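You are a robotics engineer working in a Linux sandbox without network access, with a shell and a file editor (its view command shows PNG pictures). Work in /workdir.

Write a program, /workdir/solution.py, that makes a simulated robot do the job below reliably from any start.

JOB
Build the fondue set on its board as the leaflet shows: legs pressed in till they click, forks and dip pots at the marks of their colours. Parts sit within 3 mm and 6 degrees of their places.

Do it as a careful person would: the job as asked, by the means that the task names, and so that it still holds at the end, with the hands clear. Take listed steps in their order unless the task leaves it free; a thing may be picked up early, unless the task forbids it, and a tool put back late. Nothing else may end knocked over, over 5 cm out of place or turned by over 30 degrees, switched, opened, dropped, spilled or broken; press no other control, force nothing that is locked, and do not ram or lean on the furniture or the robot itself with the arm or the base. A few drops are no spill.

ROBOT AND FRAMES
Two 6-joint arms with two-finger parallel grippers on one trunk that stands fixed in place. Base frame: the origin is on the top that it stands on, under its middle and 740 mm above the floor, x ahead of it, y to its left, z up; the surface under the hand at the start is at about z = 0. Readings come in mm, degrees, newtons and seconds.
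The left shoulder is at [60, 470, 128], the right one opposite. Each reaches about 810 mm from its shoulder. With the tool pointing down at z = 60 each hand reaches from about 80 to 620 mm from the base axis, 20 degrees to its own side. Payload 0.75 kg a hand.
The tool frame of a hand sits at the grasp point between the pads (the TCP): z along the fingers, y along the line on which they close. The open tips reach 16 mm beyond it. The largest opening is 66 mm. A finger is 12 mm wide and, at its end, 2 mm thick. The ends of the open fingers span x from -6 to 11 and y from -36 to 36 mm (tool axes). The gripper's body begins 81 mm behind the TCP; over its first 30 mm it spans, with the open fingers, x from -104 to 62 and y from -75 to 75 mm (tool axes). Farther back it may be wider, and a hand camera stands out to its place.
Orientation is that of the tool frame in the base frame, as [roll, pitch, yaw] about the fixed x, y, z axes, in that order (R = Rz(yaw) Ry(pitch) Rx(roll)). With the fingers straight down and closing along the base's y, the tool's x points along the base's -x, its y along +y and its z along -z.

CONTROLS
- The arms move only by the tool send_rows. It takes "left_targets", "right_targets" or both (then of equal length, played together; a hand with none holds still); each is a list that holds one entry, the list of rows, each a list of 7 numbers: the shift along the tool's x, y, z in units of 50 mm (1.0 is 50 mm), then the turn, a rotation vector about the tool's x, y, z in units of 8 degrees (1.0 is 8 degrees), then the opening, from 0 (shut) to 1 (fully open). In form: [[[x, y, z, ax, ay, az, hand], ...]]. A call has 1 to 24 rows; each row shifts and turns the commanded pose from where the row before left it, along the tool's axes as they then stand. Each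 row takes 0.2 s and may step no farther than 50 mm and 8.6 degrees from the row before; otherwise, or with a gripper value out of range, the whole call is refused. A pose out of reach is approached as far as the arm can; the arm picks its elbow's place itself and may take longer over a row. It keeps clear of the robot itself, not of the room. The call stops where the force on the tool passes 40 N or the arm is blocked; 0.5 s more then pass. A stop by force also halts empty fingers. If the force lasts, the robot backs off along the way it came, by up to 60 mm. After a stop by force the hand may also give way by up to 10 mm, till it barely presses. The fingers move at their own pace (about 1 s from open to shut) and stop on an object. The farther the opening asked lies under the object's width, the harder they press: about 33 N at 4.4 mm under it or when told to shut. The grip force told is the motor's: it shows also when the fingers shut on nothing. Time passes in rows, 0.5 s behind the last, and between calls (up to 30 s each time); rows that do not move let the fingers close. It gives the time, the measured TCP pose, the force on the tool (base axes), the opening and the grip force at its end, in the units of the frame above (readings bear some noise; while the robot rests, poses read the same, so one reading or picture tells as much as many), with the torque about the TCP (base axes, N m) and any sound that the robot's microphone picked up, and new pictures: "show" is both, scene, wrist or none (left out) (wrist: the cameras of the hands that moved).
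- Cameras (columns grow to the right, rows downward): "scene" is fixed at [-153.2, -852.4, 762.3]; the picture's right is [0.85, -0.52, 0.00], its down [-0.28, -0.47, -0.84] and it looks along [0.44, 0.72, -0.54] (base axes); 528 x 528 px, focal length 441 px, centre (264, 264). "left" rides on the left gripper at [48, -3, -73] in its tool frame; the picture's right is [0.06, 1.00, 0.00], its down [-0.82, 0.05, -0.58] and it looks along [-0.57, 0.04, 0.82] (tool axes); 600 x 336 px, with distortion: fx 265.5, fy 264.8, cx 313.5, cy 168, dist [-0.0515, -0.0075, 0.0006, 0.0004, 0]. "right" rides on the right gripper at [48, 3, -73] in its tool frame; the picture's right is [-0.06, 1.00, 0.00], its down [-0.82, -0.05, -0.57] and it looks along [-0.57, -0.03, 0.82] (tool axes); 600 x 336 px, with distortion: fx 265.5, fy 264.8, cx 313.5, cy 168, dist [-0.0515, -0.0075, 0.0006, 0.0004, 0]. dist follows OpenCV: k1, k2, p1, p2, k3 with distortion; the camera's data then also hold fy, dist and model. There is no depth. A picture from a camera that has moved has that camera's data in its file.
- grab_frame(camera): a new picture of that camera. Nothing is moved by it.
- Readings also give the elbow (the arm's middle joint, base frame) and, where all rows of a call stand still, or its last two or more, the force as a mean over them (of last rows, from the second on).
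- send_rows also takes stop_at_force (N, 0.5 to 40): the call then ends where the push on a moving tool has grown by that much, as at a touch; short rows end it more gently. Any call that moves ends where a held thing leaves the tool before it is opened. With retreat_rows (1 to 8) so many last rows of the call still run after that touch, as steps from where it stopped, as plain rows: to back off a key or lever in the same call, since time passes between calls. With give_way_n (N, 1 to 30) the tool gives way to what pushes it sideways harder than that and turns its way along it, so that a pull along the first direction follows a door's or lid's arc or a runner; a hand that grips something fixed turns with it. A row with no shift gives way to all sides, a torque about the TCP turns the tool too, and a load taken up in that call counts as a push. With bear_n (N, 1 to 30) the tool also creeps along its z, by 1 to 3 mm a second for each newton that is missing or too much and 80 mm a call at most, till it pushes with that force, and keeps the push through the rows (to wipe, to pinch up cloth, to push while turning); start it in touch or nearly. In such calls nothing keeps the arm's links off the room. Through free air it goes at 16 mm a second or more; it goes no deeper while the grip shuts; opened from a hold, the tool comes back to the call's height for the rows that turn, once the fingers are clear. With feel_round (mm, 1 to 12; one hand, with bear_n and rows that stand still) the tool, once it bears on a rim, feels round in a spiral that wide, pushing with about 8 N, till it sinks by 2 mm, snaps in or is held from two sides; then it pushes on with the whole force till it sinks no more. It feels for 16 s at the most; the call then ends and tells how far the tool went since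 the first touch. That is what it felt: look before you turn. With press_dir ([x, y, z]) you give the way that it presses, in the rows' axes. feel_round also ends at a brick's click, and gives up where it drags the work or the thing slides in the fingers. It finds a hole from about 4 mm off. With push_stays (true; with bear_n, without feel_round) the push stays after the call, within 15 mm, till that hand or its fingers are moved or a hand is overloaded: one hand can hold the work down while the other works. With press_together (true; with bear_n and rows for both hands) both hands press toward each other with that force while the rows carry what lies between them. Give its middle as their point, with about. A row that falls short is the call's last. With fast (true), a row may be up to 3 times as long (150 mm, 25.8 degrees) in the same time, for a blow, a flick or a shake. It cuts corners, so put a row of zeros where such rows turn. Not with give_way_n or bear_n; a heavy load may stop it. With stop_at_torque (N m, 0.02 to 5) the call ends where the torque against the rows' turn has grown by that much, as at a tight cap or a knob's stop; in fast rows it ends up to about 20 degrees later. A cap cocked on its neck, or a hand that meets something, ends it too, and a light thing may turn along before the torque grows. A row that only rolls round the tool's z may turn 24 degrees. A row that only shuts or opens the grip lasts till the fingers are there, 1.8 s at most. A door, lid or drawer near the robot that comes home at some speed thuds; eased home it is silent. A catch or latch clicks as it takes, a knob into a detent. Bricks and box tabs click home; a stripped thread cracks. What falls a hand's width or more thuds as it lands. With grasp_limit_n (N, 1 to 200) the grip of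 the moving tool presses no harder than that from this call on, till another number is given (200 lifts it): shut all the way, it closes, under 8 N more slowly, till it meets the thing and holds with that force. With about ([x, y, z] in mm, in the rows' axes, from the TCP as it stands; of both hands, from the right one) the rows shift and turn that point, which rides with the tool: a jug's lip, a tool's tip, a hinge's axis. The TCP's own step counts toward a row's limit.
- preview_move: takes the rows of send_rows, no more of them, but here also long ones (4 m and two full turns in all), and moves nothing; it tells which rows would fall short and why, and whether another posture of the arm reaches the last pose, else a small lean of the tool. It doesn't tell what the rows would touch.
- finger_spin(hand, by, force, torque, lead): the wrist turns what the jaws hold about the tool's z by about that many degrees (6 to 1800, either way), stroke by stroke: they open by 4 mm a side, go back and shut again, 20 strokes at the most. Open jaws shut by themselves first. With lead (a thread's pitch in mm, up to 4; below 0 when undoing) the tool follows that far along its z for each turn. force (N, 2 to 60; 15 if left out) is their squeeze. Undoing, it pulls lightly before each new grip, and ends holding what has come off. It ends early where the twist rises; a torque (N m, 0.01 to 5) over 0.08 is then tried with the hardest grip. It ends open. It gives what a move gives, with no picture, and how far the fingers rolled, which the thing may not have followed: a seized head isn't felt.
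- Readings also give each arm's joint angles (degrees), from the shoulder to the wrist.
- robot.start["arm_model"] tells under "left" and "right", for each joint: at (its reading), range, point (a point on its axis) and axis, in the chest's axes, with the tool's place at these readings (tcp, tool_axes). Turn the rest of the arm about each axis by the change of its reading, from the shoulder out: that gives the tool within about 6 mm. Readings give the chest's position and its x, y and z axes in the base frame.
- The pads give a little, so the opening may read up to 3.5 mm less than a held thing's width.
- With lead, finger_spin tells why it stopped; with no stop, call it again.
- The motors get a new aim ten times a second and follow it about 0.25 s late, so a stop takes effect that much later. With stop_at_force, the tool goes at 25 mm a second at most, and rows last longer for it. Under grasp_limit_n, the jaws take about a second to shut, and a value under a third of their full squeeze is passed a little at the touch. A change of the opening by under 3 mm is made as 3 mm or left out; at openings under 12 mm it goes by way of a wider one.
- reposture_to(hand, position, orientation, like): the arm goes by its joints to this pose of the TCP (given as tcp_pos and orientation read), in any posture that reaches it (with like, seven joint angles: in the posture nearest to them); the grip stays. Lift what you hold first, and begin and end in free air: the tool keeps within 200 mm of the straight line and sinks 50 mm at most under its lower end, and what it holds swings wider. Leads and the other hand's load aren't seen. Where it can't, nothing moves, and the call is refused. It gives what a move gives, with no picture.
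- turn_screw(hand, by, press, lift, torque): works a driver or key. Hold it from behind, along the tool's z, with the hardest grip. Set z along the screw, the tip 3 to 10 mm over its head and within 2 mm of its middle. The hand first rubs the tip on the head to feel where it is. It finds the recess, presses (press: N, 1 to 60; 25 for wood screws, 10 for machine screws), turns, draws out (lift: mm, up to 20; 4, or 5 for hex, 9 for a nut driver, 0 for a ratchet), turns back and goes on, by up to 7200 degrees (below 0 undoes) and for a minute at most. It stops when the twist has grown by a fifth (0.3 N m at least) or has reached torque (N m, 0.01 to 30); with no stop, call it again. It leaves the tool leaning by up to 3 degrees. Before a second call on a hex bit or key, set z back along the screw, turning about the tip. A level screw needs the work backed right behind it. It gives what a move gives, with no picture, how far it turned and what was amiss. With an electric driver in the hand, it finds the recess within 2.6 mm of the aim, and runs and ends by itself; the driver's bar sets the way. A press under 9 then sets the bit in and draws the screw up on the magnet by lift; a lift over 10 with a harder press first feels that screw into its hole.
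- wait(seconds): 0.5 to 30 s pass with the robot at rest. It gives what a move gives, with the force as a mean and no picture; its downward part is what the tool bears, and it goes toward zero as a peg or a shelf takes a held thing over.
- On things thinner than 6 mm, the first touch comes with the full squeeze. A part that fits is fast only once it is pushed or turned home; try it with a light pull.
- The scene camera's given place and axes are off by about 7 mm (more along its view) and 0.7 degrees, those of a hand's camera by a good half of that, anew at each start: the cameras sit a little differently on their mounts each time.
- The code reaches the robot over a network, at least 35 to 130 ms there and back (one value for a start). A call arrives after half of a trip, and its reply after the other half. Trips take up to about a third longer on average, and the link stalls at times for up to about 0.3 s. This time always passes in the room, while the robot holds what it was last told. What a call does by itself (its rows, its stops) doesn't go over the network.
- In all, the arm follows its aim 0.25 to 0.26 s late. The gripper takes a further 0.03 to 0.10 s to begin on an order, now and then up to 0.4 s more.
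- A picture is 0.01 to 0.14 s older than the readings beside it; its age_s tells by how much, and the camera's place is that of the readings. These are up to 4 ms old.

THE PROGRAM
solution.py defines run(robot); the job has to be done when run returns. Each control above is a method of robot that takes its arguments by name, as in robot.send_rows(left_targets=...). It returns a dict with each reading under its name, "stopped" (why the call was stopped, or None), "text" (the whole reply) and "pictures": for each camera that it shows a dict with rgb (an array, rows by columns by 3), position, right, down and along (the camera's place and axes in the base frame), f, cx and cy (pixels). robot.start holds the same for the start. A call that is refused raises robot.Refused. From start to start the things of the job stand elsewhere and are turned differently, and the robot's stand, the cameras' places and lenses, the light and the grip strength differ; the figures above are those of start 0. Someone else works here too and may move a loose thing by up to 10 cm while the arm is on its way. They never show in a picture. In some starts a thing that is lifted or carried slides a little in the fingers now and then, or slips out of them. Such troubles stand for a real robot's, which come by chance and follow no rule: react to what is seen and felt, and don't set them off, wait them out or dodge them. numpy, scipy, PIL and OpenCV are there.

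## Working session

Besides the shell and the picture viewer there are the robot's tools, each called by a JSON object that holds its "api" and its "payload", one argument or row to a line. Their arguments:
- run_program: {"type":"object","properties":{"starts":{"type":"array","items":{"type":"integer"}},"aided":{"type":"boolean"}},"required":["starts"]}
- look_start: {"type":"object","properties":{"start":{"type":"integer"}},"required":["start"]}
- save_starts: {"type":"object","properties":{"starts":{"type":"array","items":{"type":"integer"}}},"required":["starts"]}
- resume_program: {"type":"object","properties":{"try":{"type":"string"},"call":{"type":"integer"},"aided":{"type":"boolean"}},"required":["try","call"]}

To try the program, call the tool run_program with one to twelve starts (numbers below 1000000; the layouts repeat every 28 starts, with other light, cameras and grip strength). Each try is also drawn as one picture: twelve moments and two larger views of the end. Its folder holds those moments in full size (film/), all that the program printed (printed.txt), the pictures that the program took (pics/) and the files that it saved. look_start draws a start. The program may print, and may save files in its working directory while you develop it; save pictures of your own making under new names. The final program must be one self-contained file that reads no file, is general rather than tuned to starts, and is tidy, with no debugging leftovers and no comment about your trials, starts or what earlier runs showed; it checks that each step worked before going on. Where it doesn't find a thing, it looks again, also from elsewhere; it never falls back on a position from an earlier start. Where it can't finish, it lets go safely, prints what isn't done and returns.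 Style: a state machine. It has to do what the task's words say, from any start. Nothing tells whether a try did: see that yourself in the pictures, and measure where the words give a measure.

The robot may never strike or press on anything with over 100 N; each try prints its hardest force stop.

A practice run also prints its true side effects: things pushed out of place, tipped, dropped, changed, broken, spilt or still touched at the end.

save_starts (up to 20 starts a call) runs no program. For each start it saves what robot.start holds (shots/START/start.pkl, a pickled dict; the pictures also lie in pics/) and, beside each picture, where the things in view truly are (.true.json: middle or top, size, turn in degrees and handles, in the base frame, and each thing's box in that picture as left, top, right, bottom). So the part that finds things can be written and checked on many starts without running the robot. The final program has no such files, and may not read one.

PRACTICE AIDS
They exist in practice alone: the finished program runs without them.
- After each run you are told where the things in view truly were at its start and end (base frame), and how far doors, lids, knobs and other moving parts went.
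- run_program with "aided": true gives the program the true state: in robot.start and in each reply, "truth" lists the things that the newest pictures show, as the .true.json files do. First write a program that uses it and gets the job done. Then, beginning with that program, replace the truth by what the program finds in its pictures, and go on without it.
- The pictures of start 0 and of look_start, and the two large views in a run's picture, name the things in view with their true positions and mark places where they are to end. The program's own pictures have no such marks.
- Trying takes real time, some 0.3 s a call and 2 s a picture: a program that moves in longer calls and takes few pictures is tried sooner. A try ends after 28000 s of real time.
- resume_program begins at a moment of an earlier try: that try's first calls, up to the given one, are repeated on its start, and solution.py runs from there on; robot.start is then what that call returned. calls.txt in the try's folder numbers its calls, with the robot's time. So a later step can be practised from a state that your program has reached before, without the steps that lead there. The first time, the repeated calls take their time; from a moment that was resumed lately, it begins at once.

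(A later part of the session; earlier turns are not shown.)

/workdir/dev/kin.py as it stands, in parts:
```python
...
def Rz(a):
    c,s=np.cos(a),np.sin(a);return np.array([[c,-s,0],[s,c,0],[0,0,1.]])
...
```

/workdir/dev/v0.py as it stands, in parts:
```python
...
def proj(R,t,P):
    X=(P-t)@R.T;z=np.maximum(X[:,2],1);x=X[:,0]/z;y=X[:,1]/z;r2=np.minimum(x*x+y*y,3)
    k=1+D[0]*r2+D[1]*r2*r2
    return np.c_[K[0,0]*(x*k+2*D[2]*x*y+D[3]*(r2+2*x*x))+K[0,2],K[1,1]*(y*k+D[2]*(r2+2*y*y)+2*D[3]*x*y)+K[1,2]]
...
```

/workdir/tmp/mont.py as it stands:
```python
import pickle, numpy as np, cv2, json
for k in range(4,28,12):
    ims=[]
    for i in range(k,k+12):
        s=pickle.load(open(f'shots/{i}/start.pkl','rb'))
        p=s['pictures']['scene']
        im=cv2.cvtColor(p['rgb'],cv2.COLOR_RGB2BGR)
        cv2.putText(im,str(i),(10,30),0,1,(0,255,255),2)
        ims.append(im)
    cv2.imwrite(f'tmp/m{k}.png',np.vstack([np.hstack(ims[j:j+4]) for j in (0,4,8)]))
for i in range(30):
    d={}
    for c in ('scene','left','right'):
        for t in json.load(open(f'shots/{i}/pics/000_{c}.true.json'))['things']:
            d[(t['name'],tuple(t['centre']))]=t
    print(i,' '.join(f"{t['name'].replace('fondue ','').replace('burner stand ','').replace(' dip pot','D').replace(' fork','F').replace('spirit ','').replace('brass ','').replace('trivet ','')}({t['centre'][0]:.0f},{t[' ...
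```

```bash
cd /workdir; cat dev/kin.py dev/base.py dev/e3.py dev/v0.py dev/mont.py; cat tmp/cal6.py
```

```text
import numpy as np
from scipy.spatial.transform import Rotation as Rot
def rpy(o): return Rot.from_euler('xyz',o,degrees=True).as_matrix()
def Rz(a):
    c,s=np.cos(a),np.sin(a);return np.array([[c,-s,0],[s,c,0],[0,0,1.]])
def Ry(a):
    c,s=np.cos(a),np.sin(a);return np.array([[c,0,s],[0,1.,0],[-s,0,c]])
def Rx(a):
    c,s=np.cos(a),np.sin(a);return np.array([[1.,0,0],[0,c,-s],[0,s,c]])
SH={'left':np.array([60,470,128.]),'right':np.array([60,-470,128.])}
UP=np.array([59.55,0,300.]);FORE=300.;HAND=199.7
def qread(r,side):
    q=np.radians(np.array(r[side+'_joint angles'])[[0,1,3,4,5,6]])
    return q*np.array([-1,1,1,-1,1,-1]) if side=='left' else q
def fk(side,q,jac=False):
    A=Rz(q[0]);B=A@Ry(q[1]);C=B@Ry(q[2]);D=C@Rz(q[3]);E=D@Ry(q[4]);F=E@Rz(q[5])
    s=SH[side];e=s+B@UP;w=e+C[:,2]*FORE;p=w+F[:,2]*HAND
    if not jac: return p,F
    ax=[A[:,2],A[:,1],A[:,1],C[:,2],D[:,1],F[:,2]];pt=[s,s,e,w,w,w]
    J=np.array([np.r_[np.cross(a,p-o),a] for a,o in zip(ax,pt)]).T
    return p,F,J
def ik(side,p,R):
    w=p-R[:,2]*HAND-SH[side];q0=np.arctan2(w[1],w[0]);r=np.hypot(w[0],w[1]);d=np.linalg.norm(w)
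    L=np.linalg.norm(UP);b=np.arctan2(UP[0],UP[2])
    c=(d*d-L*L-FORE**2)/(2*L*FORE)
    if abs(c)>1: return None
    e=np.arccos(c);q1=np.arctan2(r,w[2])-np.arctan2(FORE*np.sin(e),L+FORE*np.cos(e))-b;q2=e+b
    M=(Rz(q0)@Ry(q1+q2)).T@R
    return np.array([q0,q1,q2,np.arctan2(M[1,2],M[0,2]),np.arccos(np.clip(M[2,2],-1,1)),np.arctan2(M[2,1],-M[2,0])])
LO=np.radians([-170,-100,22,-170,12,-168]);HI=np.radians([170,68,170,170,123,168])
def ok(side,p,R):
    q=ik(side,p,R);return q is not None and (q>LO).all() and (q<HI).all()
def tool(head,lean=0,spin=0):
    return Rz(np.radians(head))@Ry(np.radians(180-lean))@Rz(np.radians(spin))
import cv2, pickle
class Arm:
    def __init__(s,robot,side):
        s.robot=robot;s.side=side;s.r=robot.start;s.grip=1.0
        s.cp,s.cR=s.pose()
        s.log=[]
    def pose(s):
        return np.array(s.r[s.side+'_tcp_pos'],float),rpy(s.r[s.side+'_orientation'])
    def rows(s,p0,R0,p,R,grip,step=40,n=None):
        rv=Rot.from_matrix(R0.T@R).as_rotvec()
        if n is None: n=int(max(1,np.ceil(np.linalg.norm(p-p0)/step),np.ceil(np.degrees(np.linalg.norm(rv))/8)))
        out=[];Rc=R0
        for i in range(n):
            out.append([*(Rc.T@(p-p0)/n/50),*(np.degrees(rv)/n/8),grip]);Rc=Rc@Rot.from_rotvec(rv/n).as_matrix()
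        return [[float(x) for x in r] for r in out]
    def send(s,rows,**k):
        s.r=s.robot.send_rows(**{s.side+'_targets':[rows]},**k)
        s.log.append(dict(rows=rows,k=k,r=s.r,cp=s.cp,cR=s.cR,side=s.side));return s.r
    def path_ok(s,p,R):
        rv=Rot.from_matrix(s.cR.T@R).as_rotvec();q0=None
        for t in np.linspace(0.05,1,20):
            a=(s.cp+(p-s.cp)*t,s.cR@Rot.from_rotvec(rv*t).as_matrix())
            if not ok(s.side,*a): return False
            q=ik(s.side,*a)
            if q0 is not None and abs(q-q0).max()>.6: return False
            q0=q
        return True
    def go(s,p,R,grip=None,step=40,n=None,still=1,**k):
        if grip is not None: s.grip=grip
        p=np.array(p,float)
        rows=s.rows(s.cp,s.cR,p,R,s.grip,step,n)+[[0,0,0,0,0,0,s.grip]]*still
        s.cp,s.cR=p,R
        while len(rows)>24:
            s.send(rows[:24]);s.log.pop();rows=rows[24:]
        r=s.send(rows,**k)
        q,Q=s.pose()
        if r['stopped'] or 'reach' in r['text']: print(s.side,'t',r['t'],'want',p.round(1),'err',(q-p).round(1),'rot',np.degrees(Rot.from_matrix(Q@R.T).as_rotvec()).round(2),'F',r[s.side+'_force'],r['stopped'],[l for l in r['text'].split('\n') if not l.startswith(('left_','right_','chest','t:','left joints','right joints'))])
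        return r
def jgo(A,p,R,**k):
    q0=ik(A.side,A.cp,A.cR);q1=ik(A.side,np.array(p,float),R)
    n=int(np.ceil(max(abs(q1-q0).max()/np.radians(3.5),1)))
    jpath(A,[q0+(q1-q0)*(i+1)/n for i in range(n)]+[q1]*2,**k)
def jpath(A,Q,**k):
    rows=[]
    for q in Q:
        p,R=fk(A.side,q);rows+=A.rows(A.cp,A.cR,p,R,A.grip,48);A.cp,A.cR=p,R
    while len(rows)>24: A.send(rows[:24]);A.log.pop();rows=rows[24:]
    r=A.send(rows,**k)
    if r['stopped'] or 'reach' in r['text']: print(A.cp,r['stopped'],r['text'][-200:])
def look(A,P,head,lean,dist,ang=22,safe=260):
    R=tool(head,lean);a=np.radians(ang);p=np.array(P)-R@(np.array([48,0,-73])+dist*np.array([-np.sin(a),0,np.cos(a)]))
    if not ok(A.side,p,R): print('no',P,head,lean,p.round());return
    if A.cp[2]<safe or p[2]<safe:
        for pp,RR in ((A.cp,A.cR),(p,R)):
            u=np.r_[pp[:2],max(safe,pp[2])]
            while not ok(A.side,u,RR) and np.linalg.norm(u[:2]-SH[A.side][:2])>250: u[:2]+=(SH[A.side][:2]-u[:2])*.03
            if ok(A.side,u,RR): jgo(A,u,RR)
    jgo(A,p,R,show='wrist');A.log[-1]['tag']=P
def run(robot):
    T={t['name']:np.array(t['centre']) for t in robot.start['truth']}
    c=np.array([328,67,22.])
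    L,Rr=Arm(robot,'left'),Arm(robot,'right')
    for A in (L,Rr):
        p=A.cp.round();A.r=robot.reposture_to(hand=A.side,position=list(p),orientation=[180,0,180]);A.cp,A.cR=p,tool(0)
    for h,l,d,dy in ((-90,0,300,60),(-60,10,330,60),(-20,0,320,0),(0,-10,300,30),(30,0,300,40),(-120,0,330,70),(-70,-15,300,50),(10,15,330,0)): look(L,c+[0,dy,0],h,l,d,safe=230)
    leg=[319,540,55]
    for h,l,d,a in ((110,35,200,25),(90,25,220,25),(130,20,230,25),(110,40,170,22),(70,15,250,20)): look(L,leg,h,l,d,a)
    for h,l,d,a in ((20,0,230,20),(60,10,220,20),(110,20,220,20),(-20,10,220,20)): look(L,[304,590,150],h,l,d,a)
    for h,l,d,a in ((0,0,220,22),(-60,0,250,22),(-100,20,240,20),(-30,-10,200,25)): look(L,[233,382,24],h,l,d,a)
    for h,l,d,a in ((-20,0,170,20),(0,35,170,22),(-50,0,230,20)): look(L,[454,390,12],h,l,d,a,200)
    for h,l,d,a in ((-90,0,180,18),(-90,35,200,22),(-40,0,240,20)): look(L,[73,134,25],h,l,d,a,230)
    jgo(L,[330,400,280],tool(-20))
    def stairs(A):
        q=ik(A.side,A.cp,A.cR);d=np.radians([.04,.15,.1,.05,.05,.05])
        for k in list(range(1,14))+list(range(12,-14,-1))+list(range(-12,10)):
            jpath(A,[q+k*d]);A.log[-1]['tag']='stair'
        for off in (0,3,0,-1,-2,1):
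            jpath(A,[q+off*d+np.radians([.4,1.6,1.0,.5,.5,.5])*(1-i/26)*(-1)**i for i in range(22)]+[q+off*d]*2);A.log[-1]['tag']='dither'
    stairs(L)
    for h,l,d,dy in ((90,15,330,-20),(60,10,330,-60),(20,0,320,-90),(0,0,300,-120),(120,15,330,-40),(70,25,350,50)): look(Rr,c+[0,dy,0],h,l,d,safe=200)
    for h,l,d,a in ((0,0,260,22),(60,0,260,22),(-60,25,260,22),(100,35,260,22),(-100,40,280,22)): look(Rr,[259,-430,40],h,l,d,a,200)
    for h,l,d,a in ((10,10,220,22),(10,40,220,22),(40,20,240,22)): look(Rr,[588,-366,20],h,l,d,a,200)
    for h,l,d,a in ((40,0,170,20),(20,35,200,20),(80,0,230,20)): look(Rr,[340,-208,25],h,l,d,a,200)
    for h,l,d,a in ((60,10,170,20),(60,30,200,20)): look(Rr,c+[-68,-155,0],h,l,d,a,200)
    jgo(Rr,[300,-20,200],tool(60));jgo(Rr,[300,-20,120],tool(60))
    stairs(Rr)
    for g in (1,.7,.4,.2,0):
        Rr.grip=g;jpath(Rr,[ik('right',Rr.cp,Rr.cR)]*6,show='both');Rr.log[-1]['tag']='grip'
    jgo(Rr,[300,-200,200],tool(60))
    pickle.dump(L.log+Rr.log,open('log.pkl','wb'))
from kin import *
import cv2
from scipy.optimize import least_squares
K=np.array([[265.5,0,313.5],[0,264.8,168],[0,0,1]]);D=np.array([-0.0515,-0.0075,0.0006,0.0004,0])
def proj(R,t,P):
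    X=(P-t)@R.T;z=np.maximum(X[:,2],1);x=X[:,0]/z;y=X[:,1]/z;r2=np.minimum(x*x+y*y,3)
    k=1+D[0]*r2+D[1]*r2*r2
    return np.c_[K[0,0]*(x*k+2*D[2]*x*y+D[3]*(r2+2*x*x))+K[0,2],K[1,1]*(y*k+D[2]*(r2+2*y*y)+2*D[3]*x*y)+K[1,2]]
def blobs(rgb):
    h,s,v=cv2.split(cv2.cvtColor(cv2.GaussianBlur(rgb,(0,0),.7),cv2.COLOR_RGB2HSV).astype(int));h*=2
    M=dict(red=((h<10)|(h>345))&(s>100)&(v>90),yellow=(h>39)&(h<60)&(s>140)&(v>130),green=(h>90)&(h<165)&(s>70)&(v>50),blue=(h>212)&(h<250)&(s>80)&(v>70),purple=(h>262)&(h<320)&(s>60)&(v>50),white=(s<50)&(v>190))
    out=[]
    for n,m in M.items():
        for c in cv2.findContours(m.astype(np.uint8),cv2.RETR_EXTERNAL,cv2.CHAIN_APPROX_NONE)[0]:
            if len(c)<20: continue
            hull=cv2.convexHull(c);a=cv2.contourArea(hull)
            if a<40 or len(hull)<6: continue
            (x,y),(p,q),_=cv2.fitEllipse(c)
            if abs(np.pi*p*q/4/a-1)<.1 and cv2.contourArea(c)>.85*a: out.append((n,x,y,max(p,q)))
    return out
def geom(v):
    a,b,h,d,e,R,ox,a2,rd,rh,ro,rs,rsh,rc,ri=v;zb=16
    C={}
    for n,x,y in (('green',a,b),('yellow',0,b),('red',-a,b),('purple',a,d),('white',0,d),('blue',-a,d)):
        C['d'+n]=((x+ox,y,h),rd,n);C['h'+n]=((x+ox,y,h),rh,'dark')
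    for n,x in (('blue',a2),('yellow',0),('green',-a2)): C['r'+n]=((x,-e,zb),ro,n);C['i'+n]=((x,-e,zb),ri,'-'+n)
    for i in range(3):
        c=(R*np.cos(i*2.0944),R*np.sin(i*2.0944),zb);C[f's{i}']=(c,rs,'brass');C[f'k{i}']=(c,rsh,'dark')
    C['c']=((0,0,zb),rc,'dim')
    return C
W=dict(red=(1,-1.6,.6),yellow=(0,1,-1.3),green=(-1,1,0),blue=(-1,0,1),purple=(0,-1,1),white=(0,0,1),dark=(-.5,-.5,0),brass=(-.3,1,-1.6),dim=(-.5,-.5,0))
def circ(c,r,a): return np.array(c)+r*np.c_[np.cos(a),np.sin(a),0*a]
def edges(img,fm,R,t,C,win,only=None):
    out=[];s=np.arange(-win-2,win+2.01,.5)
    for n,(c,r,col) in C.items():
        if only and n[0] not in only: continue
        a=np.linspace(0,2*np.pi,32 if r>12 else 12,endpoint=False)
        P=circ(c,r,a);u=proj(R,t,P);T=proj(R,t,circ(c,r,a+.01))-u;N=np.c_[T[:,1],-T[:,0]];N/=np.linalg.norm(N,axis=1)[:,None]+1e-9
        N*=np.sign(((u-u.mean(0))*N).sum(1))[:,None]
        g=(u[:,None]+N[:,None]*s[None,:,None]).astype(np.float32)
        pr=cv2.remap(img,g[...,0],g[...,1],cv2.INTER_LINEAR);bad=cv2.remap(fm,g[...,0],g[...,1],cv2.INTER_NEAREST,borderValue=1).any(1)
        w=-np.array(W[col[1:]]) if col[0]=='-' else np.array(W[col])
        f=pr@w;d=f[:,:-4]-f[:,4:];k=d.argmax(1);i=np.arange(len(a));good=~bad&(k>0)&(k<d.shape[1]-1)&(d[i,k]>8)&((P-t)@R[2]>40)
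        k=np.clip(k,1,d.shape[1]-2);off=s[k+2]+.25*(d[i,k-1]-d[i,k+1])/np.minimum(d[i,k-1]-2*d[i,k]+d[i,k+1],-1e-6)
        if good.sum()>3: out.append((n,a[good],(u+N*off[:,None])[good],N[good]))
    return out
def eres(R,t,C,E):
    P=np.vstack([circ(C[n][0],C[n][1],a) for n,a,_,_ in E])
    return ((proj(R,t,P)-np.vstack([e[2] for e in E]))*np.vstack([e[3] for e in E])).sum(1)
def fmask(rgb):
    m=(cv2.GaussianBlur(rgb,(0,0),1).max(2)<75).astype(np.uint8);m=cv2.morphologyEx(m,cv2.MORPH_OPEN,np.ones((3,3)))
    n,l,st,_=cv2.connectedComponentsWithStats(m);return cv2.dilate((np.isin(l,np.nonzero(st[:,4]>3000)[0])&(m>0)).astype(np.uint8),np.ones((3,3)))
import sys,cv2,numpy as np
# usage: mont.py out cols scale rot files...
out,cols,sc,rot=sys.argv[1],int(sys.argv[2]),float(sys.argv[3]),int(sys.argv[4])
ims=[]
for f in sys.argv[5:]:
    im=cv2.imread(f)
    if rot and im.shape[0]!=im.shape[1]: im=im[::-1,::-1]
    im=cv2.resize(im,None,fx=sc,fy=sc,interpolation=cv2.INTER_CUBIC if sc>=1 else cv2.INTER_AREA).copy()
    cv2.putText(im,f.split('/')[-1][:-4],(4,14),0,.45,(0,255,255),1)
    ims.append(im)
H=max(i.shape[0] for i in ims);W=max(i.shape[1] for i in ims)
ims=[np.pad(i,((0,H-i.shape[0]),(0,W-i.shape[1]),(0,0))) for i in ims]
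while len(ims)%cols: ims.append(np.zeros_like(ims[0]))
cv2.imwrite(out,np.vstack([np.hstack(ims[j:j+cols]) for j in range(0,len(ims),cols)]))
# calibrates run 006 offline with the quick tools, saves camera poses for all pictures
import sys;sys.path.insert(0,'dev')
from v0 import *
import pickle
np.set_printoptions(precision=2,suppress=True,linewidth=200)
v=np.array([50,175,124.4,135,155,66,0,68,14.9,4.72,31.05,8.8,4,31,25.15]);C=geom(v)
def pose(x,R0,t0): return Rot.from_rotvec(x[:3]).as_matrix()@R0,t0+x[3:6]
def rv(x): return Rot.from_rotvec(x).as_matrix()
L=pickle.load(open('runs/006_start0/log.pkl','rb'));OUT={}
for side in ('left','right'):
    I=[i for i,e in enumerate(L) if e['side']==side and side in e['r']['pictures']]
    P={i:(np.array(L[i]['r'][side+'_tcp_pos']),rpy(L[i]['r'][side+'_orientation'])) for i in I}
    pic={i:L[i]['r']['pictures'][side] for i in I}
    R0={i:Rot.from_matrix([pic[i]['right'],pic[i]['down'],pic[i]['along']]).as_matrix() for i in I}
    mp=np.mean([P[i][1].T@(pic[i]['position']-P[i][0]) for i in I],0);mR=Rot.from_matrix([R0[i]@P[i][1] for i in I]).mean().as_matrix()
    Q={i:ik(side,pic[i]['position']-R0[i].T@mR@mp,R0[i].T@mR) for i in I}
    def cam(x,q):
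        p,R=fk(side,q+np.r_[0,x[12:17]]);c=p+R@(mp+x[6:9]);Rc=rv(x[9:12])@mR@R.T;B=rv(x[3:6])
        return Rc@B,B.T@(c-x[:3])
    x=np.r_[328,67,8,np.zeros(14)];M={}
    for rnd in range(3):
      for i in I:
        rgb=pic[i]['rgb'];R,t=cam(x,Q[i]);Ra,ta=R,t
        if rnd==0:
            if I.index(i)>6: continue
            B=blobs(rgb);names=[n for n in C if n[0] in 'dr'];PP=np.array([C[n][0] for n in names],float);best=None;U=proj(R,t,PP)
            for k,n in enumerate(names):
              for b in B:
                if b[0]!=C[n][2] or np.hypot(*(U[k]-b[1:3]))>110: continue
                R,t=Ra,ta;u=U+(b[1:3]-U[k])
                for tol in (22,12,4):
                    m=[]
                    for j,n2 in enumerate(names):
                        cand=[(np.hypot(*(u[j]-bb[1:3])),bb) for bb in B if bb[0]==C[n2][2]]
                        if cand and min(cand)[0]<tol: m.append((j,min(cand)[1][1:3]))
                    if len(m)<2: break
                    idx=[a for a,_ in m];uv=np.array([a for _,a in m])
                    s=least_squares(lambda x:np.r_[(proj(*pose(x,Ra,ta),PP[idx])-uv).ravel(),x[:3]/.1,x[3:]/25],np.zeros(6),x_scale=[.01]*3+[3]*3)
                    R,t=pose(s.x,Ra,ta);u=proj(R,t,PP)
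                else:
                    if best is None or len(m)*10-s.cost>best[0]: best=(len(m)*10-s.cost,R,t,len(m))
            if best is None or best[3]<4: continue
            _,R,t,_=best
        f=cv2.GaussianBlur(rgb.astype(np.float32),(0,0),.6);fm=fmask(rgb);M.pop(i,None)
        try:
          for win,only,fs in ((8,'dr',2),(6,'drk',2),(4,'drk',1),(3,None,.6),(2,None,.4))[0 if rnd<2 else 2:]:
            E=edges(f,fm,R,t,C,win,only);s=least_squares(lambda x:eres(*pose(x,R,t),C,E),np.zeros(6),x_scale=[.01]*3+[3]*3,loss='cauchy',f_scale=fs);R,t=pose(s.x,R,t)
        except Exception: continue
        cov=np.linalg.pinv(s.jac.T@s.jac)*.25
        if np.median(abs(s.fun))<.4 and len(s.fun)>80 and np.sqrt(np.diag(cov)[3:]).max()<1.5: M[i]=(R,t,cov)
      def res(x):
        out=[]
        for i,(R,t,cov) in M.items():
            Rc,c=cam(x,Q[i]);p,Rt,J=fk(side,Q[i],True);J[:3]+=np.cross(J[3:].T,Rt@mp).T
            S=J@np.diag(np.radians([.04,.04,.04,.08,.08,.08])**2)@J.T;A=np.zeros((6,6));A[:3,3:]=np.eye(3);A[3:,:3]=-R.T;S+=A@cov@A.T
            out+=list(np.linalg.solve(np.linalg.cholesky(S),np.r_[t-c,Rot.from_matrix(R.T@Rc).as_rotvec()]))
        return np.r_[out,(x[2]-8)/2,x[3:5]/.006,x[6:9]/4,x[9:12]/.007,x[12:14]/.005]
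      s=least_squares(res,x,x_scale='jac',loss='soft_l1');x=s.x;print(side,len(M),round(s.cost,1),x[:3],np.degrees(x[3:6]),x[6:9],np.degrees(x[9:]))
    for i in I:
        R,t=M[i][:2] if i in M else cam(x,Q[i]);OUT[i]=dict(R=R,t=t+[0,0,8],rgb=pic[i]['rgb'],side=side,mR=rv(x[9:12])@mR,mp=mp+x[6:9],gap=L[i]['r'][side+'_finger_gap'],fit=i in M)
pickle.dump(OUT,open('tmp/v6.pkl','wb'))
```

```bash
cd /workdir; python3 dev/mont.py tmp/a.png 3 1 1 tmp/c002.png tmp/c007.png tmp/c013.png tmp/c020.png tmp/c023.png tmp/c029.png tmp/c035.png tmp/c036.png tmp/c041.png tmp/c044.png tmp/c053.png tmp/c056.png; python3 dev/mont.py tmp/b.png 3 1 1 tmp/c062.png tmp/c065.png tmp/c137.png tmp/c143.png tmp/c147.png tmp/c150.png tmp/c156.png tmp/c159.png tmp/c165.png tmp/c168.png tmp/c174.png tmp/c251.png; ls start0/pics shots/0 shots/0/pics
```

```text
shots/0:
pics
start.pkl

shots/0/pics:
000_left.json
000_left.png
000_left.true.json
000_right.json
000_right.png
000_right.true.json
000_scene.json
000_scene.png
000_scene.true.json

start0/pics:
000_left.json
000_left.png
000_right.json
000_right.png
000_scene.json
000_scene.png
```

View /workdir/tmp/a.png

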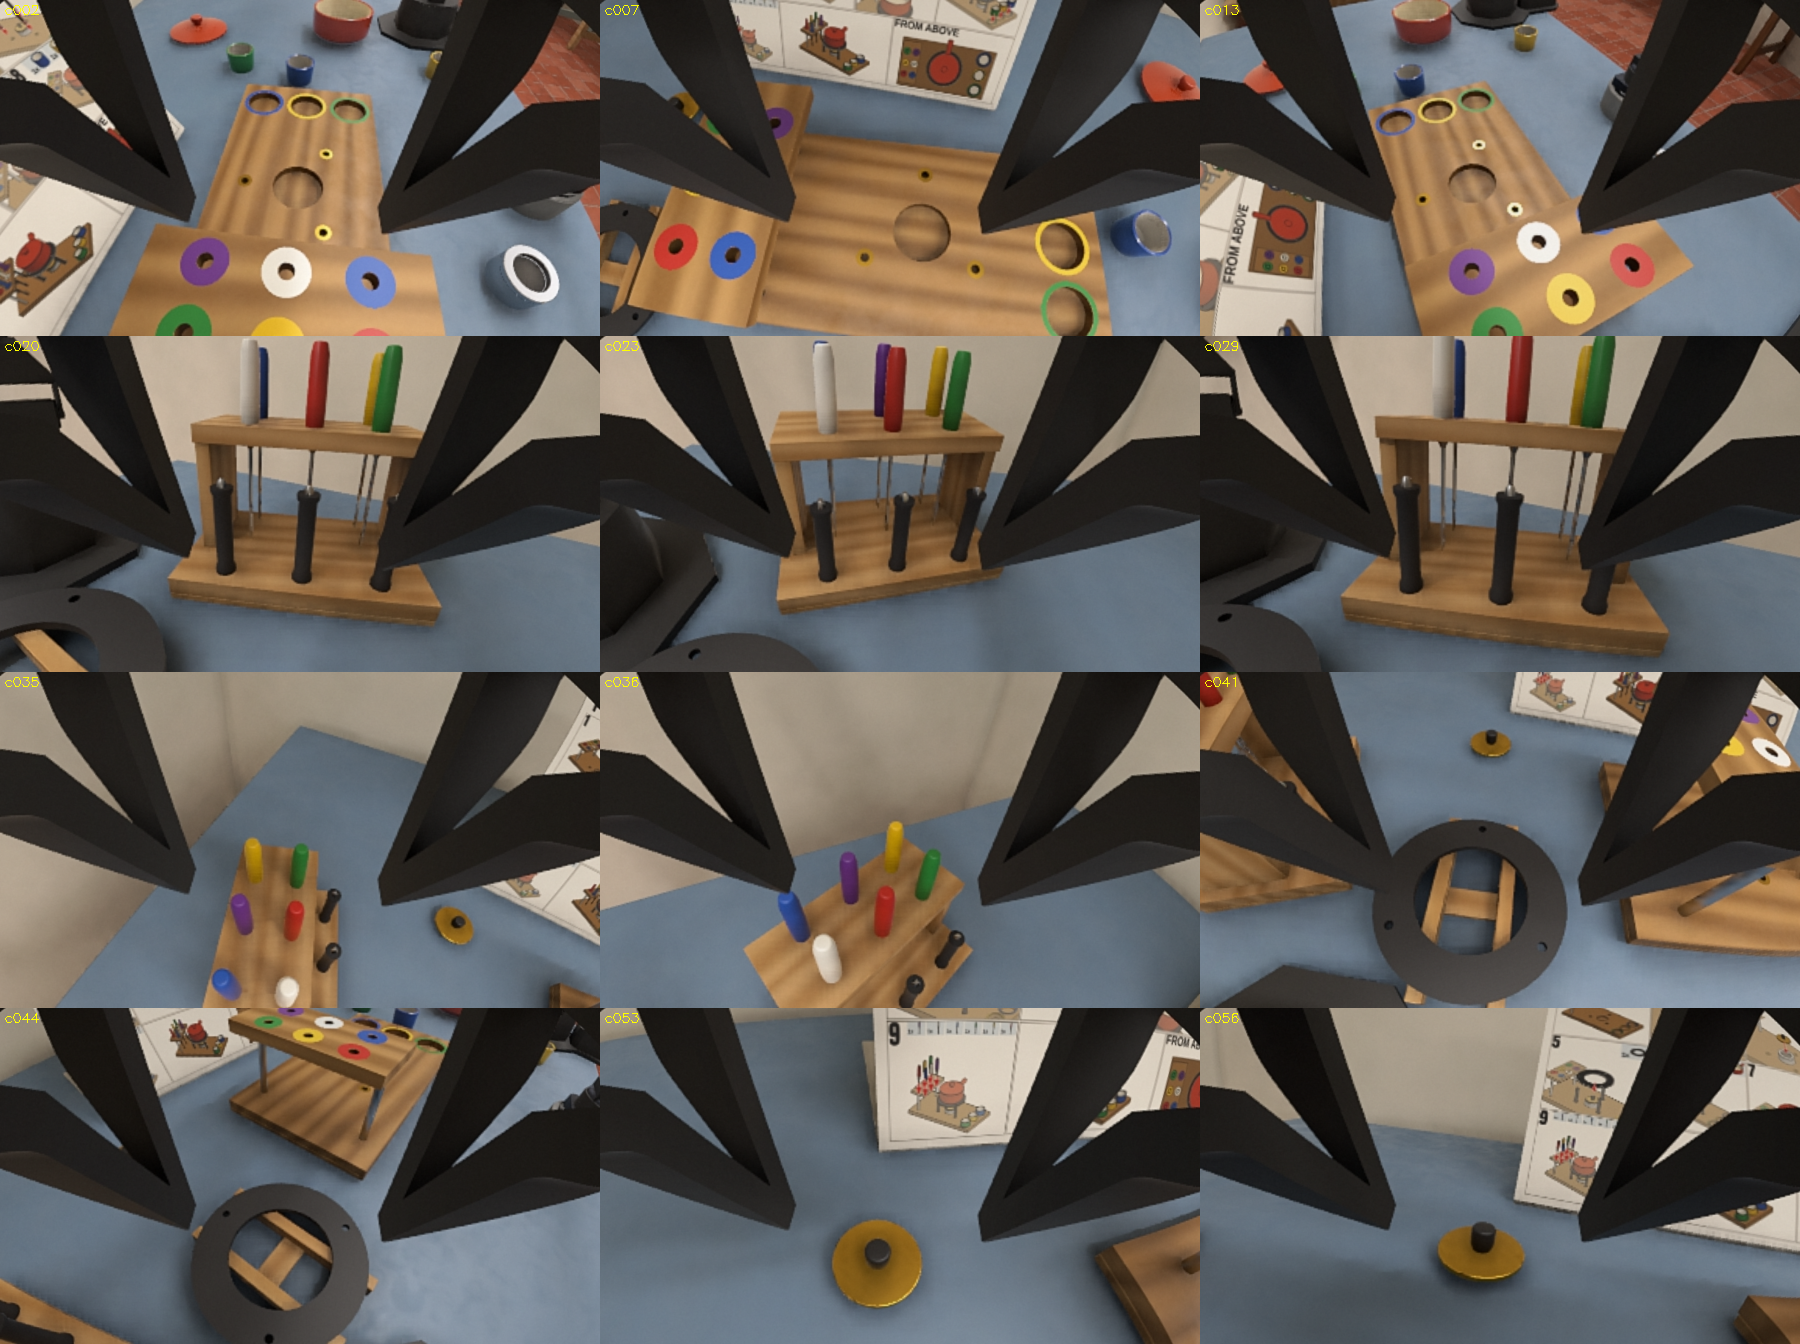

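View /workdir/tmp/b.png

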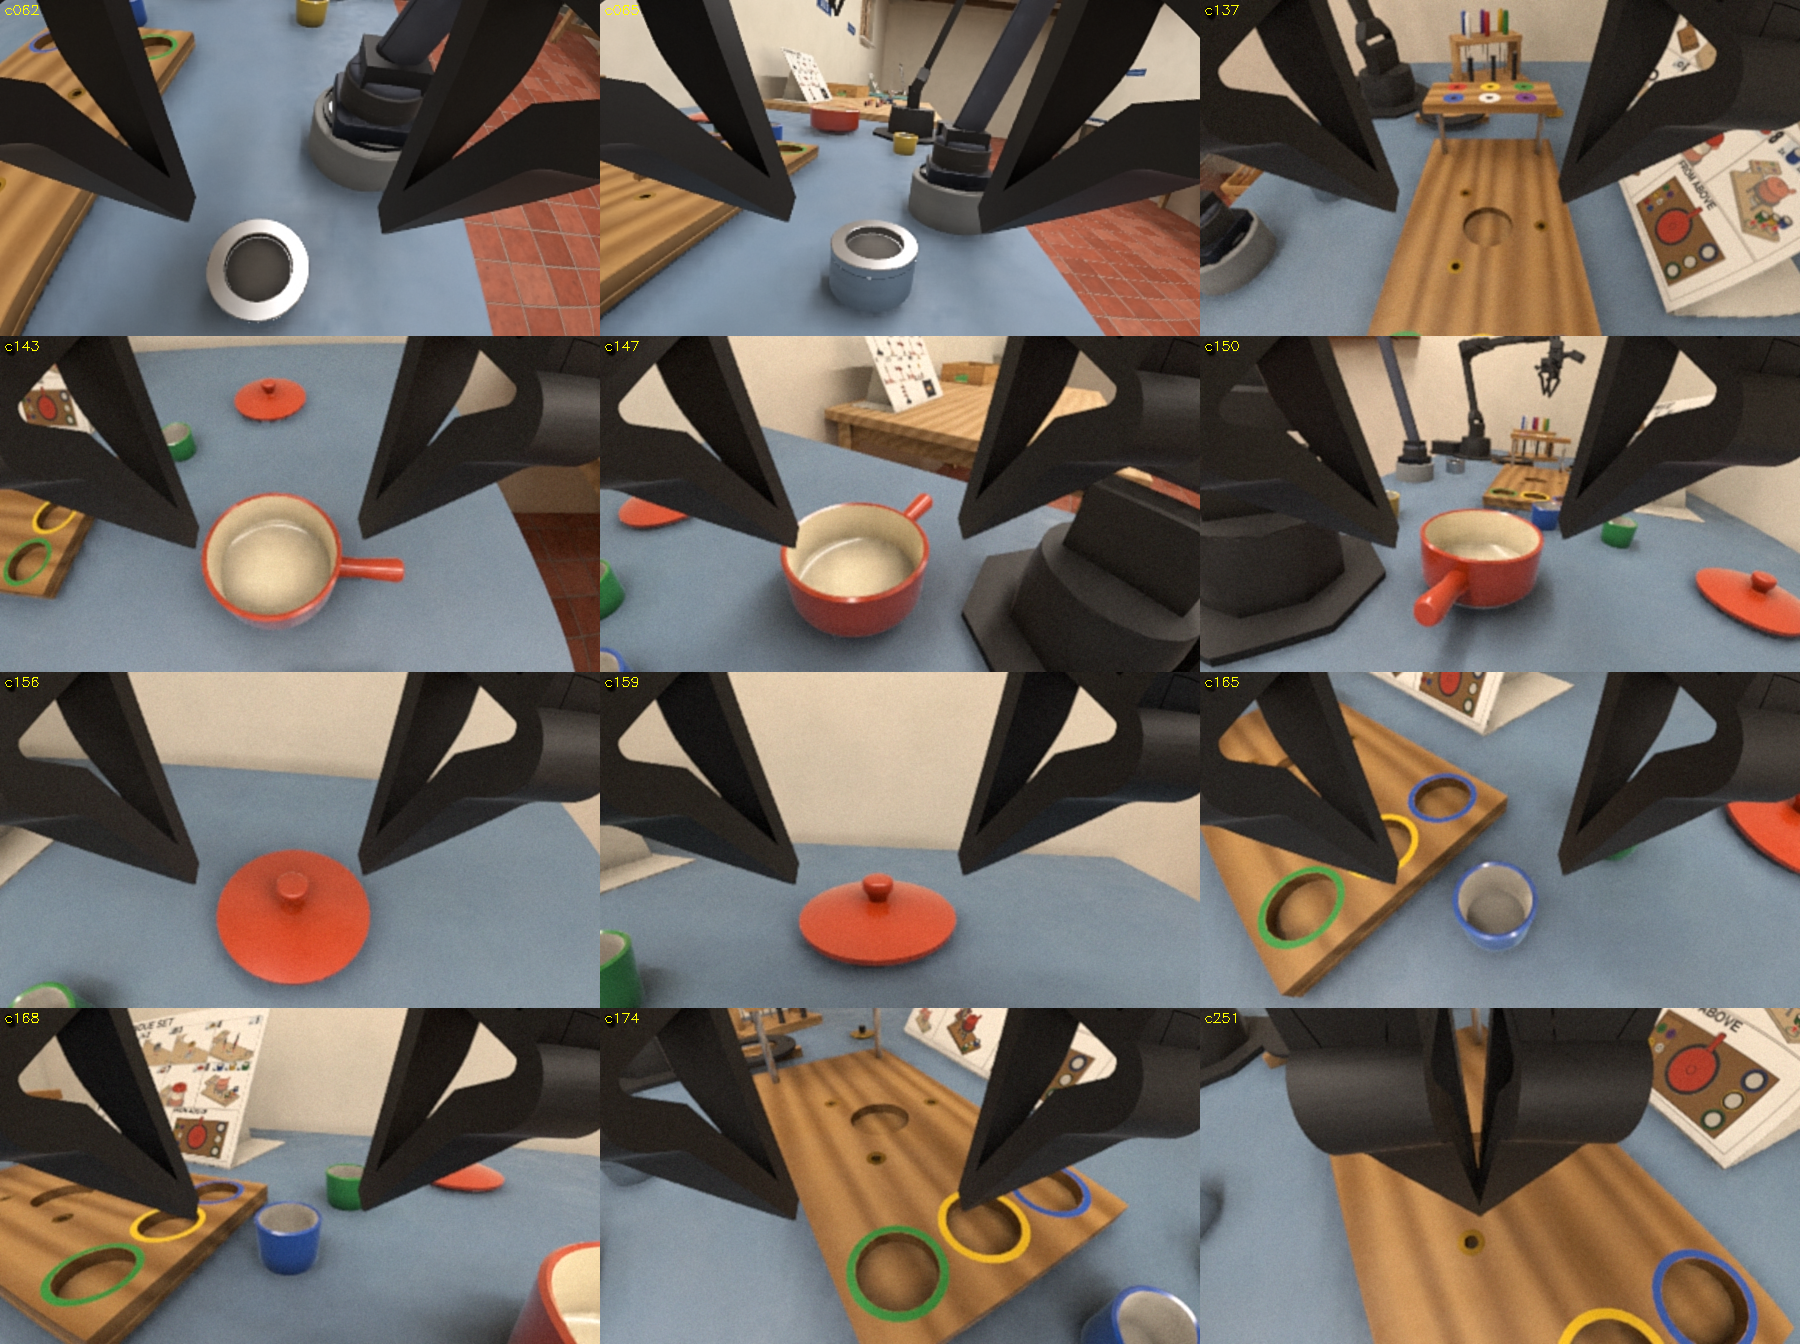

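View /workdir/start0/pics/000_scene.png

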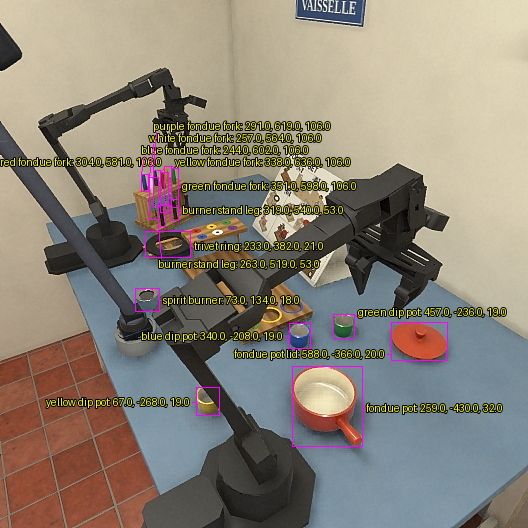

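```bash
cd /workdir; cat > tmp/t.py <<'E'
import pickle,numpy as np,cv2
for s in range(30):
    st=pickle.load(open(f'shots/{s}/start.pkl','rb'));o=[]
    for c in ('left','right'):
        rgb=st['pictures'][c]['rgb'];b=cv2.GaussianBlur(rgb,(0,0),1.5);h,sa,v=cv2.split(cv2.cvtColor(b,cv2.COLOR_RGB2HSV).astype(int));h*=2
        m=(h>185)&(h<230)&(sa>30)&(sa<140)&(v>70)
        t=np.median(rgb[m],0);f=np.median(rgb[260:300,120:170].reshape(-1,3),0)
        o.append(f"{m.mean():.2f} {t} r/g {t[0]/t[1]:.2f} b/g {t[2]/t[1]:.2f} fing {f} noise {np.median(abs(rgb.astype(float)-b)[m]):.1f} f {st['pictures'][c]['f']:.1f}")
    print(s,' | '.join(o))
print({k:v for k,v in st['pictures']['left'].items() if k!='rgb'})
V=pickle.load(open('tmp/v6.pkl','rb'))
for i,e in V.items():
    rgb=e['rgb'];b=cv2.GaussianBlur(rgb,(0,0),1.5);h,sa,v=cv2.split(cv2.cvtColor(b,cv2.COLOR_RGB2HSV).astype(int));h*=2
    m=(h>185)&(h<230)&(sa>30)&(sa<140)&(v>70)
    print(i,np.median(rgb[m],0),round(rgb.mean()),end=' ; ')
E
python3 tmp/t.py
```

```text
0 0.25 [103. 116. 129.] r/g 0.89 b/g 1.11 fing [35. 32. 28.] noise 1.0 f 265.5 | 0.31 [130. 143. 153.] r/g 0.91 b/g 1.07 fing [48. 42. 37.] noise 2.0 f 265.5
1 0.15 [104. 114. 121.] r/g 0.91 b/g 1.06 fing [47. 41. 35.] noise 1.0 f 265.5 | 0.01 [143. 153. 163.] r/g 0.93 b/g 1.07 fing [70. 59. 51.] noise 1.0 f 265.5
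2 0.26 [106. 119. 127.] r/g 0.89 b/g 1.07 fing [48. 45. 40.] noise 1.0 f 265.5 | 0.27 [135. 148. 157.] r/g 0.91 b/g 1.06 fing [60. 53. 46.] noise 1.0 f 265.5
3 0.17 [ 90.  99. 107.] r/g 0.91 b/g 1.08 fing [34. 29. 25.] noise 1.0 f 265.5 | 0.31 [ 91. 103. 111.] r/g 0.88 b/g 1.08 fing [28. 24. 20.] noise 1.0 f 265.5
4 0.00 [ 79. 102. 166.] r/g 0.77 b/g 1.63 fing [37. 30. 25.] noise 2.0 f 265.5 | 0.04 [125. 135. 145.] r/g 0.93 b/g 1.07 fing [45. 39. 33.] noise 1.0 f 265.5
5 0.06 [ 89.  99. 102.] r/g 0.90 b/g 1.03 fing [34. 30. 25.] noise 1.0 f 265.5 | 0.32 [ 97. 110. 117.] r/g 0.88 b/g 1.06 fing [34. 31. 25.] noise 1.0 f 265.5
6 0.20 [106. 115. 123.] r/g 0.92 b/g 1.07 fing [42. 35. 30.] noise 1.0 f 265.5 | 0.20 [107. 120. 137.] r/g 0.89 b/g 1.14 fing [42. 37. 36.] noise 1.0 f 265.5
7 0.25 [ 98. 108. 115.] r/g 0.91 b/g 1.06 fing [36. 29. 24.] noise 1.0 f 265.5 | 0.22 [113. 128. 141.] r/g 0.88 b/g 1.10 fing [39. 35. 30.] noise 1.0 f 265.5
8 0.21 [ 94. 113. 125.] r/g 0.83 b/g 1.11 fing [113.   74.5  65. ] noise 1.0 f 265.5 | 0.33 [116. 153. 176.] r/g 0.76 b/g 1.15 fing [35. 37. 36.] noise 1.0 f 265.5
9 0.26 [ 96. 108. 115.] r/g 0.89 b/g 1.06 fing [60. 47. 35.] noise 1.0 f 265.5 | 0.34 [134. 155. 169.] r/g 0.86 b/g 1.09 fing [43. 39. 36.] noise 1.0 f 265.5
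10 0.25 [112. 127. 138.] r/g 0.88 b/g 1.09 fing [43. 39. 35.] noise 1.0 f 265.5 | 0.34 [122. 138. 151.] r/g 0.88 b/g 1.09 fing [51. 46. 42.] noise 0.0 f 265.5
11 0.14 [68. 77. 84.] r/g 0.88 b/g 1.09 fing [26. 23. 20.] noise 1.0 f 265.5 | 0.32 [121. 132. 143.] r/g 0.92 b/g 1.08 fing [46. 39. 34.] noise 1.0 f 265.5
12 0.13 [ 95. 104. 108.] r/g 0.91 b/g 1.04 fing [35. 31. 26.] noise 0.0 f 265.5 | 0.00 [ 74.  82. 100.] r/g 0.90 b/g 1.22 fing [27. 22. 18.] noise 2.0 f 265.5
13 0.32 [ 92. 109. 118.] r/g 0.84 b/g 1.08 fing [31.  29.  25.5] noise 1.0 f 265.5 | 0.00 [131. 144. 149.] r/g 0.91 b/g 1.03 fing [47. 40. 33.] noise 1.0 f 265.5
14 0.19 [ 94. 104. 110.] r/g 0.90 b/g 1.06 fing [37. 33. 28.] noise 1.0 f 265.5 | 0.25 [123. 137. 143.] r/g 0.90 b/g 1.04 fing [38. 32. 27.] noise 1.0 f 265.5
15 0.21 [124. 143. 163.] r/g 0.87 b/g 1.14 fing [52. 48. 43.] noise 1.0 f 265.5 | 0.33 [149. 167. 189.] r/g 0.89 b/g 1.13 fing [51. 45. 42.] noise 1.0 f 265.5
16 0.28 [ 93. 104. 113.] r/g 0.89 b/g 1.09 fing [38. 34. 30.] noise 0.0 f 265.5 | 0.18 [104. 115. 128.] r/g 0.90 b/g 1.11 fing [37. 32. 27.] noise 1.0 f 265.5
17 0.13 [ 98. 108. 112.] r/g 0.91 b/g 1.04 fing [46. 41. 36.] noise 1.0 f 265.5 | 0.40 [104. 123. 134.] r/g 0.85 b/g 1.09 fing [38. 35. 31.] noise 2.0 f 265.5
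18 0.28 [77. 86. 93.] r/g 0.90 b/g 1.08 fing [28. 25. 22.] noise 1.0 f 265.5 | 0.00 [nan nan nan] r/g nan b/g nan fing [34. 27. 21.] noise nan f 265.5
19 0.14 [105. 115. 121.] r/g 0.91 b/g 1.05 fing [38. 32. 27.] noise 1.0 f 265.5 | 0.04 [120. 129. 138.] r/g 0.93 b/g 1.07 fing [53. 44. 38.] noise 1.0 f 265.5
20 0.30 [102. 117. 127.] r/g 0.87 b/g 1.09 fing [41. 38. 33.] noise 2.0 f 265.5 | 0.44 [117. 135. 150.] r/g 0.87 b/g 1.11 fing [45. 41. 37.] noise 0.0 f 265.5
21 0.20 [84. 92. 98.] r/g 0.91 b/g 1.07 fing [31. 27. 23.] noise 1.0 f 265.5 | 0.01 [ 71.   87.  111.5] r/g 0.82 b/g 1.28 fing [43. 36. 30.] noise 3.0 f 265.5
22 0.14 [ 93. 100. 107.] r/g 0.93 b/g 1.07 fing [35. 29. 25.] noise 0.0 f 265.5 | 0.32 [ 99. 110. 123.] r/g 0.90 b/g 1.12 fing [30. 26. 23.] noise 1.0 f 265.5
23 0.21 [ 92. 100. 107.] r/g 0.92 b/g 1.07 fing [35. 30. 26.] noise 1.0 f 265.5 | 0.34 [115. 129. 144.] r/g 0.89 b/g 1.12 fing [41. 36. 32.] noise 1.0 f 265.5
24 0.18 [101. 113. 124.] r/g 0.89 b/g 1.10 fing [42. 38. 34.] noise 1.0 f 265.5 | 0.33 [126. 144. 152.] r/g 0.88 b/g 1.06 fing [43. 39. 33.] noise 1.0 f 265.5
25 0.34 [78. 88. 98.] r/g 0.89 b/g 1.11 fing [28. 25. 23.] noise 1.0 f 265.5 | 0.34 [ 96. 109. 117.] r/g 0.88 b/g 1.07 fing [33. 29. 24.] noise 1.0 f 265.5
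26 0.05 [108. 116. 125.] r/g 0.93 b/g 1.08 fing [42. 35. 30.] noise 1.0 f 265.5 | 0.28 [ 81. 101. 117.] r/g 0.80 b/g 1.16 fing [29. 28. 26.] noise 0.0 f 265.5
27 0.25 [ 89. 100. 106.] r/g 0.89 b/g 1.06 fing [35. 31. 27.] noise 1.0 f 265.5 | 0.29 [ 96. 110. 117.] r/g 0.87 b/g 1.06 fing [33. 30. 25.] noise 0.0 f 265.5
28 0.23 [84. 92. 98.] r/g 0.91 b/g 1.07 fing [34.  29.5 25. ] noise 1.0 f 265.5 | 0.31 [ 98. 110. 116.] r/g 0.89 b/g 1.05 fing [34. 29. 24.] noise 1.0 f 265.5
29 0.09 [ 94. 102. 109.] r/g 0.92 b/g 1.07 fing [40. 35. 30.] noise 1.0 f 265.5 | 0.31 [110. 122. 139.] r/g 0.90 b/g 1.14 fing [41. 36. 34.] noise 1.0 f 265.5
{'position': array([260.5, 388.7, 354.6]), 'right': array([-0.0595,  0.9982,  0.0015]), 'down': array([0.8213, 0.0481, 0.5685]), 'along': array([ 0.5674,  0.0351, -0.8227]), 'f': 265.5, 'cx': 313.5, 'cy': 168.0, 'fy': 264.8, 'dist': array([-0.0515, -0.0075,  0.0006,  0.0004,  0.    ]), 'model': 'radial', 'age_s': 0.091}
2 [119. 135. 149.] 102 ; 5 [130. 146. 161.] 110 ; 6 [116. 132. 147.] 101 ; 7 [100. 114. 129.] 96 ; 10 [111. 128. 143.] 94 ; 13 [123. 138. 153.] 99 ; 14 [120. 137. 152.] 104 ; 17 [110. 126. 142.] 95 ; 20 [ 97. 109. 121.] 82 ; 23 [ 98. 111. 123.] 81 ; 26 [ 98. 111. 122.] 85 ; 29 [ 92. 104. 114.] 77 ; 32 [ 95. 108. 120.] 84 ; 35 [ 99. 112. 125.] 97 ; 36 [100. 114. 127.] 96 ; 37 [103. 117. 129.] 100 ; 38 [ 98. 111. 123.] 93 ; 41 [104. 118. 132.] 85 ; 44 [102. 117. 131.] 83 ; 47 [106. 121. 135.] 79 ; 50 [ 98. 112. 125.] 79 ; 53 [ 98. 111. 122.] 93 ; 56 [ 91. 103. 113.] 93 ; 59 [100. 113. 126.] 98 ; 62 [126. 141. 155.] 94 ; 65 [132. 149. 166.] 103 ; 68 [111. 127. 142.] 89 ; 137 [117. 129. 138.] 99 ; 138 [127. 141. 151.] 103 ; 139 [119. 132. 142.] 99 ; 140 [119. 132. 142.] 96 ; 141 [131. 143. 154.] 106 ; 142 [125. 138. 148.] 107 ; 143 [127.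 140. 150.] 103 ; 144 [124. 136. 146.] 100 ; 147 [126. 140. 150.] 91 ; 150 [132. 144. 154.] 98 ; 153 [130. 142. 152.] 94 ; 156 [126. 139. 149.] 113 ; 159 [123. 136. 145.] 117 ; 162 [122. 135. 144.] 111 ; 165 [126. 139. 150.] 103 ; 168 [118. 131. 142.] 108 ; 171 [129. 142. 153.] 106 ; 174 [132. 145. 156.] 97 ; 177 [132. 145. 155.] 105 ; 247 [132. 146. 156.] 95 ; 248 [125. 138. 148.] 89 ; 249 [135. 149. 160.] 99 ; 250 [132. 146. 156.] 98 ; 251 [135. 149. 159.] 104 ; 
numpy/_core/fromnumeric.py:3860: RuntimeWarning: Mean of empty slice.
  return _methods._mean(a, axis=axis, dtype=dtype,
numpy/_core/_methods.py:136: RuntimeWarning: invalid value encountered in divide
  ret = um.true_divide(
numpy/_core/_methods.py:144: RuntimeWarning: invalid value encountered in scalar divide
  ret = ret.dtype.type(ret / rcount)
```

```bash
cd /workdir; cat > tmp/rect.py <<'E'
import sys;sys.path.insert(0,'dev')
from v0 import *
import pickle
V=pickle.load(open('tmp/v6.pkl','rb'))
def side(i,c,half,z0,z1,sc,grid=5):
    e=V[i];d=np.array(c)-e['t'][:2];d/=np.linalg.norm(d);u=np.array([d[1],-d[0],0])
    a=np.arange(-half,half,1/sc);z=np.arange(z1,z0,-1/sc);A,Z=np.meshgrid(a,z)
    P=np.r_[c,0]+A[...,None]*u+Z[...,None]*np.array([0,0,1.])
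    g=proj(e['R'],e['t'],P.reshape(-1,3)).reshape(*A.shape,2).astype(np.float32)
    im=cv2.remap(e['rgb'],g[...,0],g[...,1],cv2.INTER_CUBIC)[...,::-1].copy()
    for x in range(-int(half)//grid*grid,int(half)+1,grid):
        for zz in range(int(z0)//grid*grid,int(z1)+1,grid):
            cv2.circle(im,(int((x+half)*sc),int((z1-zz)*sc)),1,(0,255,255) if x%10==0 and zz%10==0 else (255,255,0),-1)
    for zz in range(int(z0)//10*10,int(z1)+1,10): cv2.putText(im,str(zz),(0,int((z1-zz)*sc)+4),0,.4,(0,255,0),1)
    el=np.degrees(np.arctan2(e['t'][2]-(z0+z1)/2,np.linalg.norm(np.array(c)-e['t'][:2])))
    cv2.putText(im,f'{i} el{el:.0f}',(30,14),0,.45,(0,255,255),1)
    return im
def top(i,c,half,z,sc,grid=10,yaw=0):
    e=V[i];hx,hy=(half,half) if np.isscalar(half) else half
    A,B=np.meshgrid(np.arange(-hx,hx,1/sc),np.arange(hy,-hy,-1/sc))
    P=np.r_[c,z]+np.stack([A,B,0*A],-1)@Rz(np.radians(yaw)).T
    g=proj(e['R'],e['t'],P.reshape(-1,3)).reshape(*A.shape,2).astype(np.float32)
    im=cv2.remap(e['rgb'],g[...,0],g[...,1],cv2.INTER_CUBIC)[...,::-1].copy()
    if grid:
      for x in range(-int(hx)//grid*grid,int(hx)+1,grid):
        for y in range(-int(hy)//grid*grid,int(hy)+1,grid):
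            cv2.circle(im,(int((x+hx)*sc),int((hy-y)*sc)),2 if x%50==0 and y%50==0 else 1,(0,0,255) if x%50==0 and y%50==0 else (255,255,0),-1)
    cv2.putText(im,f'{i} z{z}',(4,14),0,.45,(0,255,255),1)
    return im
def mont(ims,cols,f='tmp/a.png'):
    H=max(i.shape[0] for i in ims);W=max(i.shape[1] for i in ims)
    ims=[np.pad(i,((0,H-i.shape[0]),(0,W-i.shape[1]),(0,0))) for i in ims]
    while len(ims)%cols: ims.append(np.zeros_like(ims[0]))
    cv2.imwrite(f,np.vstack([np.hstack(ims[j:j+cols]) for j in range(0,len(ims),cols)]))
def crop(i,P,half,sc):
    e=V[i];u=proj(e['R'],e['t'],np.array([P],float))[0]
    im=cv2.getRectSubPix(e['rgb'],(2*half,2*half),(float(u[0]),float(u[1])))[::-1,::-1,::-1]
    im=cv2.resize(im,None,fx=sc,fy=sc,interpolation=cv2.INTER_CUBIC);cv2.putText(im,str(i),(4,14),0,.45,(0,255,255),1);return im
def b(x,y): return (x-328,y-67)
E
cat > tmp/t.py <<'E'
from rect import *
import json
print([(t['name'][:12],t['centre'],t['size']) for t in json.load(open('shots/0/pics/000_scene.true.json'))][:20])
ims=[crop(i,(*b(73,134),25),60,3.5) for i in (62,65,68,2)]+[crop(i,(*b(454,390),10),60,3.5) for i in (53,56,59)]+[crop(159,(*b(588,-366),25),60,3.5)]+[crop(i,(*b(340,-208),20),60,3.5) for i in (165,168,171)]+[crop(29,(*b(319,540),55),70,3)]
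mont(ims,4)
E
PYTHONPATH=tmp python3 tmp/t.py
```

```text
Traceback (most recent call last):
  File "/workdir/tmp/t.py", line 1, in <module>
    from rect import *
  File "/workdir/tmp/rect.py", line 2, in <module>
    from v0 import *
  File "/workdir/dev/v0.py", line 2, in <module>
    import cv2
ModuleNotFoundError: No module named 'cv2'
```

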